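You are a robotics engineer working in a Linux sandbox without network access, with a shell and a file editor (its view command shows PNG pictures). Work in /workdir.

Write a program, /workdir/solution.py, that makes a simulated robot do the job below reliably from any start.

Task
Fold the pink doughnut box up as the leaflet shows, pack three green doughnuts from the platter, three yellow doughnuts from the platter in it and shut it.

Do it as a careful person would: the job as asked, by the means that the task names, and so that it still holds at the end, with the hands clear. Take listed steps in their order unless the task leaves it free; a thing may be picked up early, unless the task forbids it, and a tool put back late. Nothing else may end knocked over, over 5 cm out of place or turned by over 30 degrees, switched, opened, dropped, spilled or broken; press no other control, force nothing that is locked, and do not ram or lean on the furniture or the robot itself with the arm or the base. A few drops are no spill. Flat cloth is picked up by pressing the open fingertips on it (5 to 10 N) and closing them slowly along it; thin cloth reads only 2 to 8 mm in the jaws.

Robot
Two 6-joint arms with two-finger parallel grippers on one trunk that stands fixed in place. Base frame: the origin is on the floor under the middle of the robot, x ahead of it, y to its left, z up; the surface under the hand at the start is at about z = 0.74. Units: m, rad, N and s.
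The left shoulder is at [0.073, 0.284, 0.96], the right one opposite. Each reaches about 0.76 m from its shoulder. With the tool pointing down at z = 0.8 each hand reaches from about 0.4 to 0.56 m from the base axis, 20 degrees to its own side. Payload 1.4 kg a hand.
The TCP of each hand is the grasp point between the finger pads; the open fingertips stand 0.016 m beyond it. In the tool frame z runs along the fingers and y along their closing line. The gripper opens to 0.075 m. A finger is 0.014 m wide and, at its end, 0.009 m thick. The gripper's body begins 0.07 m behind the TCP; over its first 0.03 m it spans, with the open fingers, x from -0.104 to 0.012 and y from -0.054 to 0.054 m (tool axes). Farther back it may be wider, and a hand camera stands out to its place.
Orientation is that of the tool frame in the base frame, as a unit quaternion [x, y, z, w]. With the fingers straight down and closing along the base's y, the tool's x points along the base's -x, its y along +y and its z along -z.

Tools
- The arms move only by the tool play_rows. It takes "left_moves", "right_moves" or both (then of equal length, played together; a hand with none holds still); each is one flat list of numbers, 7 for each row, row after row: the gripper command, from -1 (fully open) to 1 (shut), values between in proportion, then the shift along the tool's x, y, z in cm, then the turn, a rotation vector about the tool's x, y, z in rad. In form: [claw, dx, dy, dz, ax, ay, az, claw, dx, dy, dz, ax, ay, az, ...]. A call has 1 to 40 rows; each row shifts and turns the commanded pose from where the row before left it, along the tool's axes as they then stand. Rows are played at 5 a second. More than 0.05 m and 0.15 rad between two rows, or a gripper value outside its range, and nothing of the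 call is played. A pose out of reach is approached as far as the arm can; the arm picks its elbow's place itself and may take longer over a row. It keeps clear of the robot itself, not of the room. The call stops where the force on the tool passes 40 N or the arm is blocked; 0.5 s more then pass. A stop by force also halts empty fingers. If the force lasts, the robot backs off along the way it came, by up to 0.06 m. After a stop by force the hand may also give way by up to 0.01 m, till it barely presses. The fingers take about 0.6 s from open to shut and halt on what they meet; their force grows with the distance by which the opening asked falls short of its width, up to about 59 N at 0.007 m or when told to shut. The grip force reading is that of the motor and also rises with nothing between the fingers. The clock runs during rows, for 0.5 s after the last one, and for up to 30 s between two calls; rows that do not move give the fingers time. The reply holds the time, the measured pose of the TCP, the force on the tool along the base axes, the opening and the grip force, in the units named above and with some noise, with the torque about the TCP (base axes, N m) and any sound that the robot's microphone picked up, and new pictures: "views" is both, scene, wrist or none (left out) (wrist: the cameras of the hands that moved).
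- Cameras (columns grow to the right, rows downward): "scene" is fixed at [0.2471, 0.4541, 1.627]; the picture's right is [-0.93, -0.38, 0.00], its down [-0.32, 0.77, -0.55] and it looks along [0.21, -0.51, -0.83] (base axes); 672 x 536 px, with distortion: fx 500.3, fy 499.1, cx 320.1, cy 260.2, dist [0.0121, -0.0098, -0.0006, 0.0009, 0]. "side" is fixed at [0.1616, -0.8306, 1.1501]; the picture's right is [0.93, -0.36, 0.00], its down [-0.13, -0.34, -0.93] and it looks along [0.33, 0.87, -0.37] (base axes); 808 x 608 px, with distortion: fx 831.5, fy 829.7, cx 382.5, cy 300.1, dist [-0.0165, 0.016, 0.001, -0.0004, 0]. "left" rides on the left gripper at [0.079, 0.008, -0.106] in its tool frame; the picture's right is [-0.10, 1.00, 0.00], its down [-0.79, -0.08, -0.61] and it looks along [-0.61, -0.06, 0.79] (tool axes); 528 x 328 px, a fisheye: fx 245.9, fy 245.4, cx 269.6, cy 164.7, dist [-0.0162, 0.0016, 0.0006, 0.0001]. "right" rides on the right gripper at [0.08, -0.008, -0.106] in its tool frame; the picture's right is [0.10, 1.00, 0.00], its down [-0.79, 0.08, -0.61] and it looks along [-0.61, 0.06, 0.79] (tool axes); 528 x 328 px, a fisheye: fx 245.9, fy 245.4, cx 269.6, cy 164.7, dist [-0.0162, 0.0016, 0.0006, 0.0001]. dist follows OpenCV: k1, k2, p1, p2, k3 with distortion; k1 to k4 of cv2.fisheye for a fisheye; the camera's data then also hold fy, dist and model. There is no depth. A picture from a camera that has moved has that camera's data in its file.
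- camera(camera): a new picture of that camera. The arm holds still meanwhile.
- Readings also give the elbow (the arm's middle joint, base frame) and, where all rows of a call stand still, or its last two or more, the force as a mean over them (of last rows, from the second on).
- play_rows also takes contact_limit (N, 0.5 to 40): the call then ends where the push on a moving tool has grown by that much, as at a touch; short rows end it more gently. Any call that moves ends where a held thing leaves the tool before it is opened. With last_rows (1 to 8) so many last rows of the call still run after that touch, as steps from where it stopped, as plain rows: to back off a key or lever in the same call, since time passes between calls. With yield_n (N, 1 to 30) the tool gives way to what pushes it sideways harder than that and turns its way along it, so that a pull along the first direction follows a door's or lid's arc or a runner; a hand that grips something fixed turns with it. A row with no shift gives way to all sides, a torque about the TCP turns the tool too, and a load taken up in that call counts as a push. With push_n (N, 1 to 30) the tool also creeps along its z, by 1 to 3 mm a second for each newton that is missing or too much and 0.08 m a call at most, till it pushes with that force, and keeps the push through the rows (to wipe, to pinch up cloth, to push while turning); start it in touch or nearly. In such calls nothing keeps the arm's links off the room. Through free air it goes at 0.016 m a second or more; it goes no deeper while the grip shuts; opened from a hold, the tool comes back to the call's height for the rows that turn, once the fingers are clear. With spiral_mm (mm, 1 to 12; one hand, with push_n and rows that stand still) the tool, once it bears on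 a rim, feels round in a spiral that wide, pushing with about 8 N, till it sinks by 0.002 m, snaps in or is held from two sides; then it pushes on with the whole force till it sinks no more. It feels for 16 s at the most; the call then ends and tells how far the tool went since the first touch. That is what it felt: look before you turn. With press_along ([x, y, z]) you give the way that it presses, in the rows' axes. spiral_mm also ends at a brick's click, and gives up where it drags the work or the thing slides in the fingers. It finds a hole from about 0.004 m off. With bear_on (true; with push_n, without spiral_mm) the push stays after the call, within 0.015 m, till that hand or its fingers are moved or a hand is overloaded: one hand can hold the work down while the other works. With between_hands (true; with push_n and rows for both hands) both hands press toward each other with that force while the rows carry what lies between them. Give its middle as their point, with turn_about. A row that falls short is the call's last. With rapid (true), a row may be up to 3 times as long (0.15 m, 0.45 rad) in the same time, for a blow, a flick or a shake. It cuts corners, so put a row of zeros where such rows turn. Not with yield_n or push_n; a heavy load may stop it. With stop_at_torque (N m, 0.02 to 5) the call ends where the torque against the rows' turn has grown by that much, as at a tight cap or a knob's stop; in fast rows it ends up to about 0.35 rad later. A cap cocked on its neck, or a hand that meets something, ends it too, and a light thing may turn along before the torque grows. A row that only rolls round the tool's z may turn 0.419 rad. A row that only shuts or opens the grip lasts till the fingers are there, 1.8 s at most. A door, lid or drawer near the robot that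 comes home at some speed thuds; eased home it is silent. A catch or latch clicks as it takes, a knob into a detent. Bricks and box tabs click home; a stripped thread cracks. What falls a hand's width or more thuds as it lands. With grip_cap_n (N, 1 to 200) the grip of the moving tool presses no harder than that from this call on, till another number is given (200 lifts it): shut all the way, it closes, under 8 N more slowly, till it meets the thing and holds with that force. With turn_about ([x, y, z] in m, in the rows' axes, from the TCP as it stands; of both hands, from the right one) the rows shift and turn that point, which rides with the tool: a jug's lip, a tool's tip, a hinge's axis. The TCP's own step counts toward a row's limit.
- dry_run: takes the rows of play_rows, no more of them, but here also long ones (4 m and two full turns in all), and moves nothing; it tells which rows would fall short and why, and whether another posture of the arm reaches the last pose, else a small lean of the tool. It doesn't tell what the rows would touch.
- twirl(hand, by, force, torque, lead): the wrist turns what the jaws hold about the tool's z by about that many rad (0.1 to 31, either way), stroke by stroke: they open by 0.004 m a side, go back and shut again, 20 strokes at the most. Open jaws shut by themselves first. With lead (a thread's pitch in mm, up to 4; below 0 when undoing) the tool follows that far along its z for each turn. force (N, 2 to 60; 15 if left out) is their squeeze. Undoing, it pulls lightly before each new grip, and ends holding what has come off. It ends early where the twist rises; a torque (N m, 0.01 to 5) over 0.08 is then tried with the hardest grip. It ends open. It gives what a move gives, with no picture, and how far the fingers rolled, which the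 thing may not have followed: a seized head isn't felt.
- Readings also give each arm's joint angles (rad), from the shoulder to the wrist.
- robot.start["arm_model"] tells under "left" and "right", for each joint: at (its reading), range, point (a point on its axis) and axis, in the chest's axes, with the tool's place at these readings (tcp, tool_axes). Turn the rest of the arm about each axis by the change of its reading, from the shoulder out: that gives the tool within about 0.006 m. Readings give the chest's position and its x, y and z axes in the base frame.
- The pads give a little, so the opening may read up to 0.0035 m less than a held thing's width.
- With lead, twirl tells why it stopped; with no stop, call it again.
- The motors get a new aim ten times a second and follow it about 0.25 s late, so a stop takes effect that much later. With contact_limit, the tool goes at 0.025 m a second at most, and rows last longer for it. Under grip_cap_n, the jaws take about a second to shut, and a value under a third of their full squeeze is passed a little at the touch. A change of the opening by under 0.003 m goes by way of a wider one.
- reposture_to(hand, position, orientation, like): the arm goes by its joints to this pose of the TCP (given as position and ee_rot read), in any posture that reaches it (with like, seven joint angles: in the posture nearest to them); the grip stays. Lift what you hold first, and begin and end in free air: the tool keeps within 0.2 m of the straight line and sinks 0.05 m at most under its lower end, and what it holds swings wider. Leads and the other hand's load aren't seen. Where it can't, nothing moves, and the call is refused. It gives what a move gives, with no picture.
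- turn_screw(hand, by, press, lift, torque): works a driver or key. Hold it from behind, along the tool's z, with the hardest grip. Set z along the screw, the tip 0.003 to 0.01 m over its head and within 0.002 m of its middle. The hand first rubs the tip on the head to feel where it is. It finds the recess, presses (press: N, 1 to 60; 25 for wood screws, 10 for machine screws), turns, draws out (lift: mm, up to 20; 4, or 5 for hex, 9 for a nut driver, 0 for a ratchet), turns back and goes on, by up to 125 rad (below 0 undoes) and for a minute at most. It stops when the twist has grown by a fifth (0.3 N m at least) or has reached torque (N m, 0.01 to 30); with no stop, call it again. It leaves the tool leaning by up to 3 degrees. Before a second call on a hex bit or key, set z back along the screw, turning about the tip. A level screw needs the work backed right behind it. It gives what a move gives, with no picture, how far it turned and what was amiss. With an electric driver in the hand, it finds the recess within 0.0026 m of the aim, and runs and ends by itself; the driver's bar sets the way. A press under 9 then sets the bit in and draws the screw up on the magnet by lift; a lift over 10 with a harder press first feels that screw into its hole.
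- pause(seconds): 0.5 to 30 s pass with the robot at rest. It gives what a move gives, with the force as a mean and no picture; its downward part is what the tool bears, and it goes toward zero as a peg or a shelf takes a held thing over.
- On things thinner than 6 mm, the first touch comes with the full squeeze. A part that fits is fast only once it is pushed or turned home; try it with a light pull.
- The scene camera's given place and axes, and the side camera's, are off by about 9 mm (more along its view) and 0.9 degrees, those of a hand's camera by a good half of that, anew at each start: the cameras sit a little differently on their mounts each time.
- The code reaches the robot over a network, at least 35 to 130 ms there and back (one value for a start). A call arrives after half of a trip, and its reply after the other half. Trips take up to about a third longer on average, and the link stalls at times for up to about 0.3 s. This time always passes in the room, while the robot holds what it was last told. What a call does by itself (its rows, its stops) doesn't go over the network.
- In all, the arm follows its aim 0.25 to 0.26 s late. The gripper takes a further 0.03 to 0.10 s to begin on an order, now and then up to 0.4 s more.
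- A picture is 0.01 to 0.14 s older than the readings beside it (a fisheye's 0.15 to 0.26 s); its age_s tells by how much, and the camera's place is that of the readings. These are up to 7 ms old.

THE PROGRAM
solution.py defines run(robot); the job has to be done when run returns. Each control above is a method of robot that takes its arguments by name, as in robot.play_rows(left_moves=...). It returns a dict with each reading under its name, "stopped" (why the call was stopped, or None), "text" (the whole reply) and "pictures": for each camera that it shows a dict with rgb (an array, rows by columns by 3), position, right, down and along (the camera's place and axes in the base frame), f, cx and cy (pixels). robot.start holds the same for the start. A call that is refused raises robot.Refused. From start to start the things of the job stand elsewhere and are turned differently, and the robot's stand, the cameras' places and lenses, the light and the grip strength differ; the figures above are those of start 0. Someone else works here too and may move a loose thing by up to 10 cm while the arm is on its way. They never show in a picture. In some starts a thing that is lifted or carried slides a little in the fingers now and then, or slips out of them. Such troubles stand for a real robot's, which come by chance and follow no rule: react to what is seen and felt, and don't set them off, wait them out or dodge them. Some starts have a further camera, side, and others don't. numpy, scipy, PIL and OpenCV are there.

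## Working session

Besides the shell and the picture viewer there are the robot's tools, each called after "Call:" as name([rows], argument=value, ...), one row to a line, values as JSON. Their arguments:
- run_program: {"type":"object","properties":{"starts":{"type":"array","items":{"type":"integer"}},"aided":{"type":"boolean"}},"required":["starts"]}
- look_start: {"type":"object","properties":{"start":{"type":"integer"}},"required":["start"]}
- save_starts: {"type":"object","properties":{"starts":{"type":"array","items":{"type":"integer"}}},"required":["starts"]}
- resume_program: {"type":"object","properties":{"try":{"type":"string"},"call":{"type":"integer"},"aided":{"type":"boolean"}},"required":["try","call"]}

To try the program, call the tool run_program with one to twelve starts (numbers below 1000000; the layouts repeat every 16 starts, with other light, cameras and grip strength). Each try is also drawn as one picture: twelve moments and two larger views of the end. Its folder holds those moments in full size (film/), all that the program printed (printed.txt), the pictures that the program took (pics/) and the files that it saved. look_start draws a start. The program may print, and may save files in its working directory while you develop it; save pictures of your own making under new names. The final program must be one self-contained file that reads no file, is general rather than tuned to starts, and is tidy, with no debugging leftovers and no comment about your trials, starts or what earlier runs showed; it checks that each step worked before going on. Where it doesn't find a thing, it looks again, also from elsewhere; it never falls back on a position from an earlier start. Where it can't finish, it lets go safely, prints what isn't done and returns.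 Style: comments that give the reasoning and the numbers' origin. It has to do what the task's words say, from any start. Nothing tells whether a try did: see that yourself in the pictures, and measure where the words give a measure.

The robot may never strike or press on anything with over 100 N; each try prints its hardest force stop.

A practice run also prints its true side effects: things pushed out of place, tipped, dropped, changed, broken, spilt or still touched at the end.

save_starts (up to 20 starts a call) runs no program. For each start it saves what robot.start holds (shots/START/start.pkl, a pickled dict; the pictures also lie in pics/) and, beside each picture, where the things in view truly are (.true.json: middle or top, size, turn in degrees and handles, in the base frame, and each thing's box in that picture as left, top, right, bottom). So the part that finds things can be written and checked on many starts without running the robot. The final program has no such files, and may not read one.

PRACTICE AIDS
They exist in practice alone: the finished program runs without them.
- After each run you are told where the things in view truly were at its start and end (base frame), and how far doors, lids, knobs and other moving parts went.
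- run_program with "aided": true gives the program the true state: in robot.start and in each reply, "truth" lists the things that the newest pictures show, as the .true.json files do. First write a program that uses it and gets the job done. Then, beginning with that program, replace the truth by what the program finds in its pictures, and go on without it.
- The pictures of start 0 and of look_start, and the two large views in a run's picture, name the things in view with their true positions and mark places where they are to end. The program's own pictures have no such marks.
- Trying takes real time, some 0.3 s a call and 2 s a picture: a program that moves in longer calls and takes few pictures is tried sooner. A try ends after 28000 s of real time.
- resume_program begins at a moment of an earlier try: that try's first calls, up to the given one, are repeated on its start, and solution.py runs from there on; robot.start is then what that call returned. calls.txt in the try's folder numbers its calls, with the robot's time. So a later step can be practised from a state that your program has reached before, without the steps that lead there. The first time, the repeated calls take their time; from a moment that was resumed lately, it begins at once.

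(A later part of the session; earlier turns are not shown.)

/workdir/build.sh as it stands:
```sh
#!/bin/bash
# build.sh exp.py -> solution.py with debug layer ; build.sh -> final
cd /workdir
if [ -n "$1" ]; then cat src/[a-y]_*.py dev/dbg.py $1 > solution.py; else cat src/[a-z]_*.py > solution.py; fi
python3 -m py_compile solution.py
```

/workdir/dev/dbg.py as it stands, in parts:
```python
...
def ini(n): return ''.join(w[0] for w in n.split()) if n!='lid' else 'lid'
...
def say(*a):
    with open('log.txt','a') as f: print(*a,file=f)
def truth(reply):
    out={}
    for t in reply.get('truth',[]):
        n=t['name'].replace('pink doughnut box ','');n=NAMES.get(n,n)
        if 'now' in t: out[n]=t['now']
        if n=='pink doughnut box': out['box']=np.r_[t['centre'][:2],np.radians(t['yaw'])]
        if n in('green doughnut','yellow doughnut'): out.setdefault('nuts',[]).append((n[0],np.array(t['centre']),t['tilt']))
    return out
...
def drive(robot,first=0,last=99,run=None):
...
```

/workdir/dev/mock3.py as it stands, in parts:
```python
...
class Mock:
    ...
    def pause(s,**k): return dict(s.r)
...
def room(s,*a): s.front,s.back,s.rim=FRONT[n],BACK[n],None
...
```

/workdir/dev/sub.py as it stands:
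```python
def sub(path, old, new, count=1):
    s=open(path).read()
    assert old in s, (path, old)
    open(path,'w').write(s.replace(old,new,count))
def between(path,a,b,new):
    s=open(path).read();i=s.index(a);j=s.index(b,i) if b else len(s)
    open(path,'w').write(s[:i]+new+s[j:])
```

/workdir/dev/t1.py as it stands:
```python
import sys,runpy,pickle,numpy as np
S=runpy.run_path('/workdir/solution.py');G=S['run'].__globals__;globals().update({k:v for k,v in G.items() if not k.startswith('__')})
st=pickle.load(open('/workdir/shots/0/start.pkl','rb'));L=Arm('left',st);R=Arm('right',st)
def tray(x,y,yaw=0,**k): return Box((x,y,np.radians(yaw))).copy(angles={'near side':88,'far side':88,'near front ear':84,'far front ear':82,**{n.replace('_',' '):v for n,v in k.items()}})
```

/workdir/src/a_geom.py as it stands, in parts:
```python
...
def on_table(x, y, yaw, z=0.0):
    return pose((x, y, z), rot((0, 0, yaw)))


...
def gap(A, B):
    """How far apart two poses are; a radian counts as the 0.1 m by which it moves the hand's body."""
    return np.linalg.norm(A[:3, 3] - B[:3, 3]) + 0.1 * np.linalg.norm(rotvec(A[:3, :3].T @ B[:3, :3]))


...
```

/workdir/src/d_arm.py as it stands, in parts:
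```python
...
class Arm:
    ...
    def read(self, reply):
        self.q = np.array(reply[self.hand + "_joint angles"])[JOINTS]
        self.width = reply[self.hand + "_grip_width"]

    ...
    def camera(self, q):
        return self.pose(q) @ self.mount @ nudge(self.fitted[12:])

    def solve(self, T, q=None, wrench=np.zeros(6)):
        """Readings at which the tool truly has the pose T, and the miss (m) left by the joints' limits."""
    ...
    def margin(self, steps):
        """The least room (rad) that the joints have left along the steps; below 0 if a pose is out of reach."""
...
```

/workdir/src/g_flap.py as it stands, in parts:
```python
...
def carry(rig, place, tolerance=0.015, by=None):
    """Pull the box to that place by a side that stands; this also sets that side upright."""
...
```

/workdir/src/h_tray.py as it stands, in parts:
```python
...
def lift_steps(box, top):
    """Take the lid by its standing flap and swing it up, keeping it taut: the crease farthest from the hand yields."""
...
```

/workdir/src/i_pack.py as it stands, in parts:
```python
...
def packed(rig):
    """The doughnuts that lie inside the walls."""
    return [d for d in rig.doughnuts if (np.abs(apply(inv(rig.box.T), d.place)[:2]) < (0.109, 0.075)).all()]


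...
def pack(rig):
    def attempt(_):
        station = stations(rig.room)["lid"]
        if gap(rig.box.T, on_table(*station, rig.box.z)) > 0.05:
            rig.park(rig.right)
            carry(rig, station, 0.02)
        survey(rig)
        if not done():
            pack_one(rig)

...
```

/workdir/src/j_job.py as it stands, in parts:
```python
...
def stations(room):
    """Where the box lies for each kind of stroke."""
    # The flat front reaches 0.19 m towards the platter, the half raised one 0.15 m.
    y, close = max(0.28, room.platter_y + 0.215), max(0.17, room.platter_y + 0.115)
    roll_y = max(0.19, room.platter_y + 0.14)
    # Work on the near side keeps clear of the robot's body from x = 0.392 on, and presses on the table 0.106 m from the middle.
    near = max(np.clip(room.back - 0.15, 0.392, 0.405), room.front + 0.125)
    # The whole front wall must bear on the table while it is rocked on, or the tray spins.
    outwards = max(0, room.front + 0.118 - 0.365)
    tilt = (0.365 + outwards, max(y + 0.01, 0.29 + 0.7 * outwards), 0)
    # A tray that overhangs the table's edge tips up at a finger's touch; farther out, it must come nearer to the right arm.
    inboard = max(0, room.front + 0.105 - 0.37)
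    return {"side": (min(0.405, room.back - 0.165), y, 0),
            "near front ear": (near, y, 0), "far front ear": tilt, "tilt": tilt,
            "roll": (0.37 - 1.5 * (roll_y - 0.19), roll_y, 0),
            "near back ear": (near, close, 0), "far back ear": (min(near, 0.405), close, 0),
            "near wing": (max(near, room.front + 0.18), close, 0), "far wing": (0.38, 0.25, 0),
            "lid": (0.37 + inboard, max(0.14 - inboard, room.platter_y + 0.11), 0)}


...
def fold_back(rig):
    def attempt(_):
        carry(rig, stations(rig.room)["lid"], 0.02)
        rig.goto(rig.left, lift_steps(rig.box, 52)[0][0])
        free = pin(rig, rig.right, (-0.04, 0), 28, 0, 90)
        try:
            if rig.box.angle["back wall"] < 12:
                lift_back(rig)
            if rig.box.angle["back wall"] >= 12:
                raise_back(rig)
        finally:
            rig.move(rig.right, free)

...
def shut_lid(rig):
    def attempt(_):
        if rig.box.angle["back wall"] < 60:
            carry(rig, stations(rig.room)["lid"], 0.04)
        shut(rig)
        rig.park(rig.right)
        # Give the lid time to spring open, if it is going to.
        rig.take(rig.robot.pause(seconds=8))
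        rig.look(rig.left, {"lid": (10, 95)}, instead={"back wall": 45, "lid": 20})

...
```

```bash
cd /workdir; cat src/d_arm.py; sed -n '1,/^def lift_steps/p' src/h_tray.py
```

```text
# ----------------------------------------------------------------------------- the arms

JOINTS = [0, 1, 3, 4, 5, 6]  # the third reading is a dummy
# N m per rad of lag, and the lag (rad) that dry friction leaves, both measured by pressing on the table.
STIFFNESS = np.array([80.0, 80, 80, 10, 10, 10])
FRICTION = np.array([0.004, 0.013, 0.011, 0.008, 0.007, 0.006])
OPEN = 0.075
# What calibration may find, as typical value and spread: 6 zero offsets of the joints (rad),
# their give under load (rad per N m), and shift and turn of the camera on its mount.
TYPICAL = np.r_[np.zeros(6), 0, 0.0015, 0.0005, 0.005, 0.005, 0, np.zeros(6)]
SPREAD = np.r_[[0.04] * 6, 1e-5, 0.0006, 0.0006, 0.003, 0.003, 1e-5, [0.004] * 3, [0.006] * 3]


def hand_points(width):
    """Points of the fingers and the camera in the tool's frame, as measured on pictures of the other hand.
    A finger's outer flank flares by 22 degrees; its edge on the camera's side is straight, the other runs out in a fin."""
    points = [(x, y, -0.09) for x in (0.06, 0.1) for y in (-0.025, 0.025)]
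    for s in np.arange(0, 0.072, 0.004):
        thick, fin = np.clip(0.002 + 0.4 * s, 0.009, 0.026), -np.interp(s, (0, 0.046, 0.071), (0.007, 0.04, 0.1))
        section = ((0.007, 0), (0.007, thick), (-0.007, thick), (fin, 0.009), (fin, 0), (fin / 2, 0))
        points += [(x, side * (width / 2 + y), 0.016 - s) for x, y in section for side in (-1, 1)]
    return np.array(points)


class Step:
    """A pose for the tool, with the opening to ask for and a force (N) to exert at a point, in the world's axes."""

    def __init__(self, T, width=None, force=(0, 0, 0), point=None):
        self.T, self.width = T, width
        force = np.asarray(force, float)
        lever = np.zeros(3) if point is None else point - T[:3, 3]
        self.wrench = np.r_[force, np.cross(lever, force)]

    def moved(self, M):
        step = Step(M @ self.T, self.width)
        step.wrench = (self.wrench.reshape(2, 3) @ M[:3, :3].T).ravel()
        return step


class Arm:
    def __init__(self, hand, start):
        self.hand = hand
        model, chest = start["arm_model"][hand], np.array(start["chest position"])
        self.zero, self.range = np.array(model["at"])[JOINTS], np.array(model["range"])[JOINTS]
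        self.points, self.axes = np.array(model["point"])[JOINTS] + chest, unit(np.array(model["axis"])[JOINTS])
        U, _, V = np.linalg.svd(np.array(model["tool_axes"]).T)
        self.home = pose(np.array(model["tcp"]) + chest, U @ V)
        self.mount = inv(self.home) @ View(start["pictures"][hand]).T
        self.fitted = TYPICAL.copy()
        self.asked, self.adrift = OPEN, False
        self.read(start)
        self.restart()

    def read(self, reply):
        self.q = np.array(reply[self.hand + "_joint angles"])[JOINTS]
        self.width = reply[self.hand + "_grip_width"]

    def restart(self):
        """After a stop the robot commands the pose that the arm has."""
        self.aim, self.command = self.q.copy(), self.q.copy()
        self.lead, self.wrench = np.zeros(6), np.zeros(6)

    def chain(self, q):
        """Tool pose, and a point and the axis of each joint, as the motors reckon them."""
        T, points, axes = np.eye(4), np.empty((6, 3)), np.empty((6, 3))
        for i in range(6):
            points[i], axes[i] = T[:3, :3] @ self.points[i] + T[:3, 3], T[:3, :3] @ self.axes[i]
            T = T @ turn_about(self.points[i], self.axes[i], q[i] - self.zero[i])
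        return T @ self.home, points, axes

    def torques(self, q, wrench):
        T, points, axes = self.chain(q)
        return np.cross(axes, T[:3, 3] - points) @ wrench[:3] + axes @ wrench[3:]

    def weight(self, q):
        """Gravity's torque on the joints, from rough masses of the links (kg)."""
        T, P, A = self.chain(q)
        centres = np.array([(P[1] + P[2]) / 2, (P[2] + P[3]) / 2, (P[3] + P[4]) / 2, P[5], P[5] + 0.05 * T[:3, 2]])
        masses = np.triu(np.ones((6, 5)), -1) * [1.2, 1.0, 0.45, 0.4, 0.7]
        moments = masses @ centres - masses.sum(1)[:, None] * P
        return -9.81 * (moments[:, 1] * A[:, 0] - moments[:, 0] * A[:, 1])

    def error(self, q, wrench=np.zeros(6), fitted=None):
        """What the joints' true angles differ by from their readings."""
        fitted = self.fitted if fitted is None else fitted
        return fitted[:6] + fitted[6:12] * (self.weight(q) - self.torques(q, wrench))

    def pose(self, q=None):
        """Where the tool truly is now, or would be at the readings q."""
        q = self.q if q is None else q
        return self.chain(q + self.error(q, self.wrench))[0]

    def camera(self, q):
        return self.pose(q) @ self.mount @ nudge(self.fitted[12:])

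    def solve(self, T, q=None, wrench=np.zeros(6)):
        """Readings at which the tool truly has the pose T, and the miss (m) left by the joints' limits."""
        q = self.guess(T) if q is None else q
        low, high = self.range[:, 0] + 0.02, self.range[:, 1] - 0.02
        for i in range(25):
            if i < 3 or i % 4 == 0:
                error = self.error(q, wrench)
            now, points, axes = self.chain(q + error)
            miss = np.r_[T[:3, 3] - now[:3, 3], 0.2 * rotvec(T[:3, :3] @ now[:3, :3].T)]
            if np.linalg.norm(miss) < 5e-5:
                break
            J = np.r_[np.cross(axes, now[:3, 3] - points).T, 0.2 * axes.T]
            change = np.linalg.solve(J.T @ J + 1e-4 * np.eye(6), J.T @ miss)
            J[:, ((q <= low) & (change < 0)) | ((q >= high) & (change > 0))] = 0
            change = np.linalg.solve(J.T @ J + 1e-4 * np.eye(6), J.T @ miss)
            q = np.clip(q + change * min(1, 0.4 / (np.abs(change).max() + 1e-9)), low, high)
        return q, np.linalg.norm(miss)

    def margin(self, steps):
        """The least room (rad) that the joints have left along the steps; below 0 if a pose is out of reach."""
        q, least = None, 0.25
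        for step in steps:
            q, miss = self.solve(step.T, q, step.wrench)
            command = q + self.torques(q, step.wrench) / STIFFNESS
            room = min((command - self.range[:, 0]).min(), (self.range[:, 1] - command).min())
            least = min(least, room if miss < 0.0005 else -miss)
        return least

    def choose(self, options, plan):
        """The option whose steps, plan(option), suit the arm best (the first of equals), and its margin."""
        margins = [self.margin(plan(option)) for option in options]
        return options[int(np.argmax(margins))], max(margins)

    def guess(self, T):
        """An elbow-up posture that faces the pose, to start the solver from."""
        heading = np.arctan2(*(T[:3, 3] - 0.15 * T[:3, 2] - self.points[0])[1::-1])
        q = np.array([-heading, 0.7, 1.2, 1.1, np.pi / 2, 0.0])
        level = self.chain(q)[0]
        q[5] = np.clip(np.arctan2(level[:3, 1] @ T[:3, 0], level[:3, 0] @ T[:3, 0]) * (self.axes[5] @ self.home[:3, 2]),
                       *self.range[5])
        return q

    def row(self, q, wrench):
        """The row that leads the joints to q. They are springs with friction, so the command runs ahead."""
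        self.lead = np.clip(self.lead + 3 * (q - self.aim), -FRICTION, FRICTION)
        command = q + self.lead + self.torques(q, wrench) / STIFFNESS
        command = np.clip(command, self.range[:, 0] + 0.004, self.range[:, 1] - 0.004)
        rows, before = [], self.chain(self.command)[0]
        after = self.chain(command)[0]
        change = inv(before) @ after
        count = int(max(np.linalg.norm(change[:3, 3]) / 0.049, np.linalg.norm(rotvec(change[:3, :3])) / 0.148)) + 1
        for k in range(count):
            change = inv(blend(before, after, k / count)) @ blend(before, after, (k + 1) / count)
            rows.append([1 - 2 * self.asked / OPEN, *(100 * change[:3, 3]), *rotvec(change[:3, :3])])
        self.aim, self.command, self.wrench = q, command, wrench
        return rows

    def rows_to(self, q):
        """Rows for a move through free air, straight in the joints, so that none meets its limit."""
        begin, A, B = self.aim, self.chain(self.aim)[0], self.chain(q)[0]
        count = int(max(np.linalg.norm(A[:3, 3] - B[:3, 3]) / 0.035, np.linalg.norm(rotvec(A[:3, :3].T @ B[:3, :3])) / 0.12,
                        np.abs(q - begin).max() / 0.14)) + 1
        return [r for k in range(count) for r in self.row(begin + (q - begin) * (k + 1) / count, np.zeros(6))]

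    def rows_along(self, steps, pace):
        """Rows through the steps in straight lines, `pace` metres a row."""
        rows, A = [], self.pose(self.aim)
        for step in steps:
            before = self.wrench
            count = int(max(np.linalg.norm(step.T[:3, 3] - A[:3, 3]) / pace, np.linalg.norm(step.wrench - before) / 5,
                            np.linalg.norm(rotvec(A[:3, :3].T @ step.T[:3, :3])) / 0.12)) + 1
            # The opening changes in one go, since a change under 3 mm would loosen the jaws on the way.
            if step.width is not None:
                self.asked = float(np.clip(step.width, 0, OPEN))
            for k in range(1, count + 1):
                wrench = before + (step.wrench - before) * k / count
                rows += self.row(self.solve(blend(A, step.T, k / count), self.aim, wrench)[0], wrench)
            A = step.T
        return rows

    def holds_card(self):
        """Shut on the card, the jaws read 2 to 3 mm; shut on nothing, 0.1."""
        return 0.0008 < self.width < 0.007

    def holds_doughnut(self):
        return self.asked == 0 and self.width > 0.04

    def tips(self):
        return apply(self.pose(), (0, 0, 0.015))


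# ----------------------------------------------------------------------------- ears and walls

def pin(rig, arm, spot, lean, yaw, towards, push=(0, 0, 0)):
    """Hold the bottom down at that spot with the shut fingers and 13 N. Returns the steps that lift them again."""
    def plan():
        box = rig.box
        R, p = hand_down(box.yaw + yaw, lean, box.yaw + towards), apply(box.T, (*spot, CARD + 0.001 + 0.009 * sin(lean)))
        return [Step(placed(p - 0.11 * R[:, 2], R), 0), Step(placed(p + 0.006 * UP, R))] + [
            Step(placed(p, R), None, force, p) for force in (-6 * UP, -9 * UP, box.T[:3, :3] @ push - 13 * UP)]

    rig.approach(arm, plan()[0])
    steps = plan()
    rig.move(arm, steps[1:])
    return steps[2::-1]


def behind_front(box, x, y, z, lean, push=0.0):
    """The right hand's shut fingers, leaning in over the platter, with their tips' leading edge at that point of the box."""
    R = hand_down(box.yaw, lean, box.yaw + 90)
    return Step(placed(apply(box.T, (x, y, z)), R, (0, 0.0085, 0.015)), 0, push * box.T[:3, 1])


def brace(rig, x):
    """Set the right hand's fingers against the front wall, so that the box can't slide or spin that way.
    Returns the steps that take them away."""
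    rig.approach(rig.right, behind_front(rig.box, x, -0.11, 0.09, 35))
    rig.move(rig.right, [behind_front(rig.box, x, y, 0.042, 35) for y in (-0.095, -0.0835)])
    return [behind_front(rig.box, x, -0.1, 0.045, 35), behind_front(rig.box, x, -0.15, 0.11, 35)]


def twist_steps(box, name, side, top, lean, sink=0.0):
    """Grip an ear from above and turn it about its upright crease, while its side leans by `lean`.
    The hand presses down and inwards, so that the table's friction keeps the box from turning along."""
    panel = PANELS[name]
    sx, sy = np.sign(panel.hinge[0]), panel.out[1]
    start, stands, rest = max(-8, box.angle[name]), box.angle[panel.parent], kept(top) + 4

    def step(angle, lean, ask, force=0.0, lift=0.0, inside=0.055):
        frame = box.copy(angles={name: angle, panel.parent: lean}).frames()[name]
        p = apply(frame, (sx * (0.132 + lift - sink), sy * 0.117, CARD / 2))
        y, z = side * frame[:3, 2], -sx * frame[:3, 0]
        return Step(placed(p, np.array([np.cross(y, z), y, z]).T), ask, -force * UP, apply(box.T, (sx * 0.106, sy * (0.079 - inside), 0)))

    wide = 0.035 + 0.05 * sin(start - box.angle[name])
    take = [step(start, stands, wide, lift=0.058), step(start, stands, wide), step(start, stands, 0)]
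    turn = [step(start, lean, 0, 4)] + [step(a, lean, 0, 8) for a in np.linspace(start, top, max(3, int((top - start) / 6.3)))]
    away = [step(rest + (top - rest) * f, lean, 0, 2.4 + 4 * f, inside=0.055 * f * f) for f in np.linspace(1, 0, 10)[1:]]
    away += [step(rest, stands, 0), step(rest, stands, 0.025), step(rest, stands, 0.025, lift=0.063)]
    return take, turn, away


def twist(rig, name, top, prop=None):
    """`prop` is where along the front wall the right hand braces the box meanwhile."""
    arm = rig.left

    def plan(side, **more):
        return twist_steps(rig.box, name, side, top, lean, **more)

    # A side that leans outwards presses its ear's foot on the blank less, and suits the wrist on the far side.
    for lean in (88,) if "back" in name else (79, 82, 85) if "far" in name else (83,):
        side, margin = arm.choose((1, -1), lambda side: plan(side)[0][1:2] + plan(side)[1][::-5][::-1])
        if margin > 0.06:
            break
    if margin < -0.005:
        raise Failed(f"the {name} is out of reach")
    rig.approach(arm, plan(side)[0][0])
    take, _, _ = plan(side)
    box = rig.box
    free = None if prop is None else brace(rig, prop)
    rig.box = box
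    if rig.move(arm, take, rest=3) and arm.holds_card():
        _, turn, away = plan(side, sink=(inv(take[-1].T) @ arm.pose())[2, 3])
        rig.withdraw(arm, away, rig.move(arm, turn, pace=0.02, rest=24))
        rig.box.angle[name] = kept(top)
    else:
        rig.let_go(arm)
    rig.look(arm, {name: (-30, 100)})
    if free:
        rig.move(rig.right, free)


def tilt_steps(box, side, top):
    """Take the tray by its near front ear and rock it forwards, so that the table bends the front wall up."""
    c, near = Crease(box, "front wall", 0, side), Crease(box, "near side")
    p, foot = apply(box.T, (-0.075, -0.079, 0.0265)), c.point(0, -CARD / 2)
    under = p - UP * (p[2] - foot[2])

    def step(angle, ask, force=0.0, moment=0.0, lift=0.0):
        T = turn_about(foot, c.axis, -np.radians(angle)) @ placed(p + lift * UP, c.hand(0))
        return Step(T, ask, -force * UP, under + c.out * moment / max(force, 1))

    take = [step(0, 0.04, lift=0.061), step(0, 0.04), step(0, 0)]
    rock = [step(a, 0, 7, 0.47 * min(1, a / YIELD)) for a in np.linspace(0, top, 2 + int(top / 4))]
    away = [step(a, 0, 3.5, 0.47 * np.interp(a, (kept(top), top), (0.1, 0.6))) for a in np.linspace(top, 0, 8)[1:]]
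    # A side rests anywhere within some 10 degrees: leave this one upright.
    upright = turn_about(near.origin, near.axis, np.radians(9)) @ take[-1].T
    away += [step(0, 0, lift=0.002), Step(upright, 0, -4 * UP, p), Step(upright, 0, -4 * UP, p), Step(upright, 0.025),
             step(0, 0.025, lift=0.061)]
    return take, rock, away


def tilt(rig, top=55):
    arm = rig.left
    side = pick(arm, (1, -1), lambda side: tilt_steps(rig.box, side, top)[1][::7])
    rig.approach(arm, tilt_steps(rig.box, side, top)[0][0])
    take, rock, away = tilt_steps(rig.box, side, top)
    if rig.move(arm, take, rest=3) and arm.holds_card():
        rig.withdraw(arm, away, rig.move(arm, rock, pace=0.02, rest=15))
        rig.box.angle["front wall"] = kept(top)
    else:
        rig.let_go(arm)
    rig.look(arm, {"front wall": (0, 45)})


ROLLED = {"front wall": 90, "wall top": 80, "inner wall": 100}
SPRUNG = {"front wall": 52, "wall top": 54, "inner wall": 60}  # what the creases keep if the tabs don't hold


def inner_end(c, pitch, p, roll, width, inward=0.0, down=0.0, back=0.0):
    """The middle of the inner finger's end is at p and pushes so."""
    T = placed(p, c.hand(roll), (0, -c.side * (width / 2 + 0.0045), 0.0115))
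    return Step(pitched(T, p, pitch) @ pose((0, 0, -back)), width, -inward * c.out - down * c.up, p)


def over_steps(c, pitch):
    """One finger pushes the front wall upright, and its flap on over the ears, which are the fulcrum."""
    def wall(angle, width, push=0.0, off=0.0, back=0.0):
        roll = np.interp(angle, (45, 85), (-22, -10))
        p = c.turned(angle, 0.101, -CARD / 2) + (0.005 + off - 0.009 * sin(22 + roll)) * c.out - 0.007 * c.up
        return inner_end(c, pitch, p, roll, width, push, 0.3 * push, back)

    up = [wall(c.angle, 0, off=0.012, back=0.06), wall(c.angle, 0, off=0.012)]
    up += [wall(a, 0 if a < 72 else 0.06, np.interp(a, (c.angle, 60, 90), (0, 4, 4.2))) for a in np.linspace(c.angle, 90, 12)]
    # The finger's end is round, 6 mm in radius. It slips unless its force stays within 20 degrees of the flap's normal.
    over = []
    for a in np.linspace(0, 91, 14):
        p = c.point(np.interp(a, (60, 90), (-0.002, 0.003)) - 0.045 * sin(a) + 0.0062 * cos(a), 0.049 + 0.045 * cos(a) + 0.0062 * sin(a))
        way, force = a + np.interp(a, (60, 75), (8, 18)), 8.9 * np.interp(a, (0, 25, 70, 90), (0.5, 1, 1.05, 1.1))
        over.append(inner_end(c, pitch, p, np.interp(a, (0, 90), (-10, -20)), 0.06, force * cos(way), force * sin(way)))
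    return [up, over[:7], over[7:11], over[11:]]


def again_steps(c, pitch):
    """The outer finger pushes a wall that has sprung back upright again, while the inner one passes over its flap."""
    def wall(angle, width, push=0.0, off=0.0, back=0.0):
        p = c.turned(angle, 0.038, -CARD / 2 - off)
        T = pitched(c.by_outer(p, np.interp(angle, (50, 90), (-38, -25)), width), p, pitch) @ pose((0, 0, -back))
        return Step(T, width, push * unit(c.turned(angle, 0.038) - p), p)

    return [[wall(50, OPEN, off=0.01, back=0.06), wall(50, OPEN, off=0.01)]
            + [wall(a, OPEN, (a - 50) / 6) for a in range(50, 91, 5)] + [wall(90, 0.05, 4)]]


def down_steps(c, pitch):
    """The jaws close, with the outer finger outside the wall, as the inner one presses the flap down."""
    steps = []
    for a in np.linspace(8, 66, 9):
        run = 0.039 * cos(a) + 0.0062 * sin(a)
        p = c.point(np.interp(a, (8, 30, 60, 85), (-0.006, -0.004, -0.004, -0.007)) - run, 0.0485 - 0.039 * sin(a) + 0.0062 * cos(a))
        roll = np.interp(a, (8, 55), (-20, 0))
        width = (0.0085 + run) / cos(roll) - 0.0045 + np.interp(a, (8, 25), (0.004, -0.0005))
        steps.append(inner_end(c, pitch, p, roll, width, np.interp(a, (8, 30, 60), (-3, -2, 3)), np.interp(a, (8, 20, 40, 85), (11, 12, 9, 3))))
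        if len(steps) > 1 and abs(width - steps[-2].width) < 0.0032:
            steps[-1].width = steps[-2].width
    return [steps[:2], steps[2:], [astride(c, pitch, 0.024, 0.01, inwards=0.008), astride(c, pitch, 0.011, 0.008)]]


def astride(c, pitch, width, z, down=0.0, inwards=0.0):
    """The jaws on both sides of the doubled wall, with the tips at the height z."""
    p = c.point(-0.0035 - inwards, z)
    return Step(pitched(placed(p, c.hand(0)), p, pitch), width, -down * c.up, p)


def latch(rig, c, pitch, clicks):
    """The tabs now stand on the bottom, and drop into their slots only where the doubled wall is 9.5 to 10.5 mm thick.
    So squeeze it to about that low down, then drag its inner half down with a light grip; a little tighter each round."""
    arm, strokes = rig.right, []
    for low, high in ((0.0092, 0.009), (0.0086, 0.0085), (0.008, 0.009), (0.0074, 0.008)):
        strokes += [[astride(c, pitch, 0.014, 0.007), astride(c, pitch, low, 0.007)],
                    [astride(c, pitch, 0.016, 0.007), astride(c, pitch, 0.016, 0.023), astride(c, pitch, high, 0.023)],
                    [astride(c, pitch, high, z, down) for z, down in ((0.023, 10), (0.016, 16), (0.008, 18))]]
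    for stroke in strokes:
        if rig.clicks < clicks:
            rig.squeeze(arm, stroke, rest=5)
    z = max(0.012, arm.tips()[2] - rig.box.z)
    if not rig.squeeze(arm, [astride(c, pitch, None, z), astride(c, pitch, 0.03, z), astride(c, pitch, 0.03, 0.12)], pace=0.02):
        rig.let_go(arm)


def roll(rig, clicks):
    """Roll the front wall over the ears; `clicks` will have been heard once its tabs are home."""
    arm = rig.right
    first = again_steps if rig.box.angle["wall top"] > 30 else over_steps

    def plan(side, pitch):
        c = Crease(rig.box, "front wall", 0, side)
        return first(c, pitch) + down_steps(c, pitch)

    side, pitch = pick(arm, [(side, pitch) for side in (1, -1) for pitch in (0, 10, -10)], lambda option: sum(plan(*option), [])[1::6])
    free = pin(rig, rig.left, (0, 0.05), 35, -90, -90, push=(0, -3, 0))
    try:
        rig.approach(arm, plan(side, pitch)[0][0])
        # The pauses between the parts let the arm, which trails its rows, and the creases catch up.
        parts = plan(side, pitch)
        while parts and rig.squeeze(arm, parts[0], rest=1):
            parts.pop(0)
    finally:
        rig.move(rig.left, free)
    if len(parts) < 2:
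        latch(rig, Crease(rig.box, "front wall", 0, side), pitch, clicks)
    else:
        rig.let_go(arm)
    rig.park(arm)
    # Once its flap is creased, the wall either stands doubled or has sprung back; its own angle tells which.
    creased = len(parts) < 6
    if creased:
        rig.box.angle.update(ROLLED)
    rig.goto(rig.left, rig.lookout(rig.left, apply(rig.box.T, (0, -0.06, 0))), picture=True)
    rig.look(rig.left, {"front wall": (20, 92)})
    if creased and rig.box.angle["front wall"] < 80:
        rig.box.angle.update(SPRUNG)


def seat(rig):
    """Press on the doubled wall, so that the tabs go right home."""
    def plan():
        R, p = hand_down(rig.box.yaw, 10, rig.box.yaw + 90), apply(rig.box.T, (0, -0.079, 0.0525))
        return [Step(placed(p + 0.05 * UP, R), 0), Step(placed(p + 0.005 * UP, R)), Step(placed(p, R), None, -12 * UP, p)]

    rig.approach(rig.right, plan()[0])
    steps = plan()
    rig.move(rig.right, steps[1:], rest=5)
    rig.withdraw(rig.right, steps[1::-1])


# ----------------------------------------------------------------------------- back wall and lid

def lift_steps(box, top):
```

```bash
cd /workdir; cat > /tmp/t.py <<'E'
exec(open('dev/t1.py').read())
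for x,y,yaw in ((0.37,0.14,0),(0.39,0.12,0),(0.403,0.107,0),(0.411,0.099,0),(0.42,0.1,0),(0.411,0.099,3),(0.411,0.099,-3)):
    b=tray(x,y,yaw,lid_flap=75,near_wing=85,far_wing=85)
    t,s,a=lift_steps(b,52)
    print(x,y,yaw,[round(L.margin([q]),3) for q in t+s[::3]+a], L.solve(s[-1].T)[0].round(2))
print(L.range)
E
python3 /tmp/t.py
```

```text
0.37 0.14 0 [0.25, 0.25, 0.25, 0.25, 0.25, 0.25, np.float64(0.127), 0.25, 0.25, 0.25, 0.25] [0.27 0.62 1.45 1.35 2.39 0.39]
0.39 0.12 0 [0.25, 0.25, 0.25, 0.25, 0.25, 0.25, np.float64(0.015), 0.25, 0.25, 0.25, 0.25] [0.3  0.73 1.27 1.45 2.38 0.44]
0.403 0.107 0 [0.25, 0.25, 0.25, 0.25, 0.25, 0.25, np.float64(-0.002), 0.25, 0.25, 0.25, 0.25] [0.32 0.8  1.14 1.52 2.37 0.46]
0.411 0.099 0 [0.25, 0.25, 0.25, 0.25, 0.25, 0.25, np.float64(-0.006), 0.25, 0.25, 0.25, 0.25] [0.33 0.83 1.1  1.52 2.37 0.45]
0.42 0.1 0 [0.25, 0.25, 0.25, 0.25, 0.25, 0.25, np.float64(-0.008), 0.25, 0.25, 0.25, 0.25] [0.32 0.85 1.06 1.52 2.37 0.43]
0.411 0.099 3 [0.25, 0.25, 0.25, 0.25, 0.25, 0.25, np.float64(-0.01), 0.25, 0.25, 0.25, 0.25] [0.32 0.8  1.15 1.52 2.35 0.5 ]
0.411 0.099 -3 [0.25, 0.25, 0.25, 0.25, 0.25, 0.25, np.float64(-0.003), 0.25, 0.25, 0.25, 0.25] [0.34 0.85 1.05 1.52 2.38 0.41]
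[[-2.583  3.019]
 [-1.536  2.059]
 [ 0.035  3.054]
 [-1.536  1.536]
 [ 0.035  3.107]
 [-2.059  2.059]]
```

```bash
cd /workdir; python3 - <<'E'
import sys; sys.path.insert(0,'dev')
from sub import *
sub('src/j_job.py','''"lid": (0.37 + inboard, max(0.14 - inboard, room.platter_y + 0.11), 0)}''','''"back wall": (0.37, max(0.14, room.platter_y + 0.11), 0),
            "packing": (0.37 + inboard, max(0.14 - inboard, room.platter_y + 0.11), 0)}''')
sub('src/j_job.py','''carry(rig, stations(rig.room)["lid"], 0.02)''','''carry(rig, stations(rig.room)["back wall"], 0.02)''')
sub('src/j_job.py','''carry(rig, stations(rig.room)["lid"], 0.04)''','''carry(rig, stations(rig.room)["packing"], 0.05)''')
sub('src/i_pack.py','''stations(rig.room)["lid"]
        if gap(rig.box.T, on_table(*station, rig.box.z)) > 0.05:''','''stations(rig.room)["packing"]
        if gap(rig.box.T, on_table(*station, rig.box.z)) > (0.05 if packed(rig) else 0.025):''')
E
cat > exp/x.py <<'E'
OVERRIDE=False;PEEK=set()
def run(robot):
    g=drive(robot)
    for k in range(3):
        t=truth(g.robot.camera(camera='scene'))
        say('END',*[f'{ini(n)}={t[n]:.1f}' for n in('back wall','lid','lid flap','near wing','far wing','front wall') if n in t])
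        if k<2: g.robot.pause(seconds=20)
E
./build.sh exp/x.py; for n in 0; do python3 dev/mock3.py $n 2>&1 | tail -1; sed -n '/DONE 6/,$p' /tmp/mock_start$n/log.txt | cut -c1-150 | grep -v put; done
```

```text
AttributeError: 'Mock' object has no attribute 'camera'
DONE 6 crease_lid call 158 t525 cpu24
  158 carry  at[370,140,0]
  165 lift_back  at[370,140,0]
  169 raise_back  at[370,140,0]
DONE 7 fold_back call 174 t588 cpu26
  175 carry  at[411,99,0]
  179 pack_one  at[411,99,0]
  190 pack_one  at[411,99,0]
  200 pack_one  at[411,99,0]
  210 pack_one  at[411,99,0]
  220 pack_one  at[411,99,0]
  230 pack_one  at[411,99,0]
DONE 8 pack call 240 t749 cpu42
  240 shut  at[411,99,0]
DONE 9 shut_lid call 258 t796 cpu44
```

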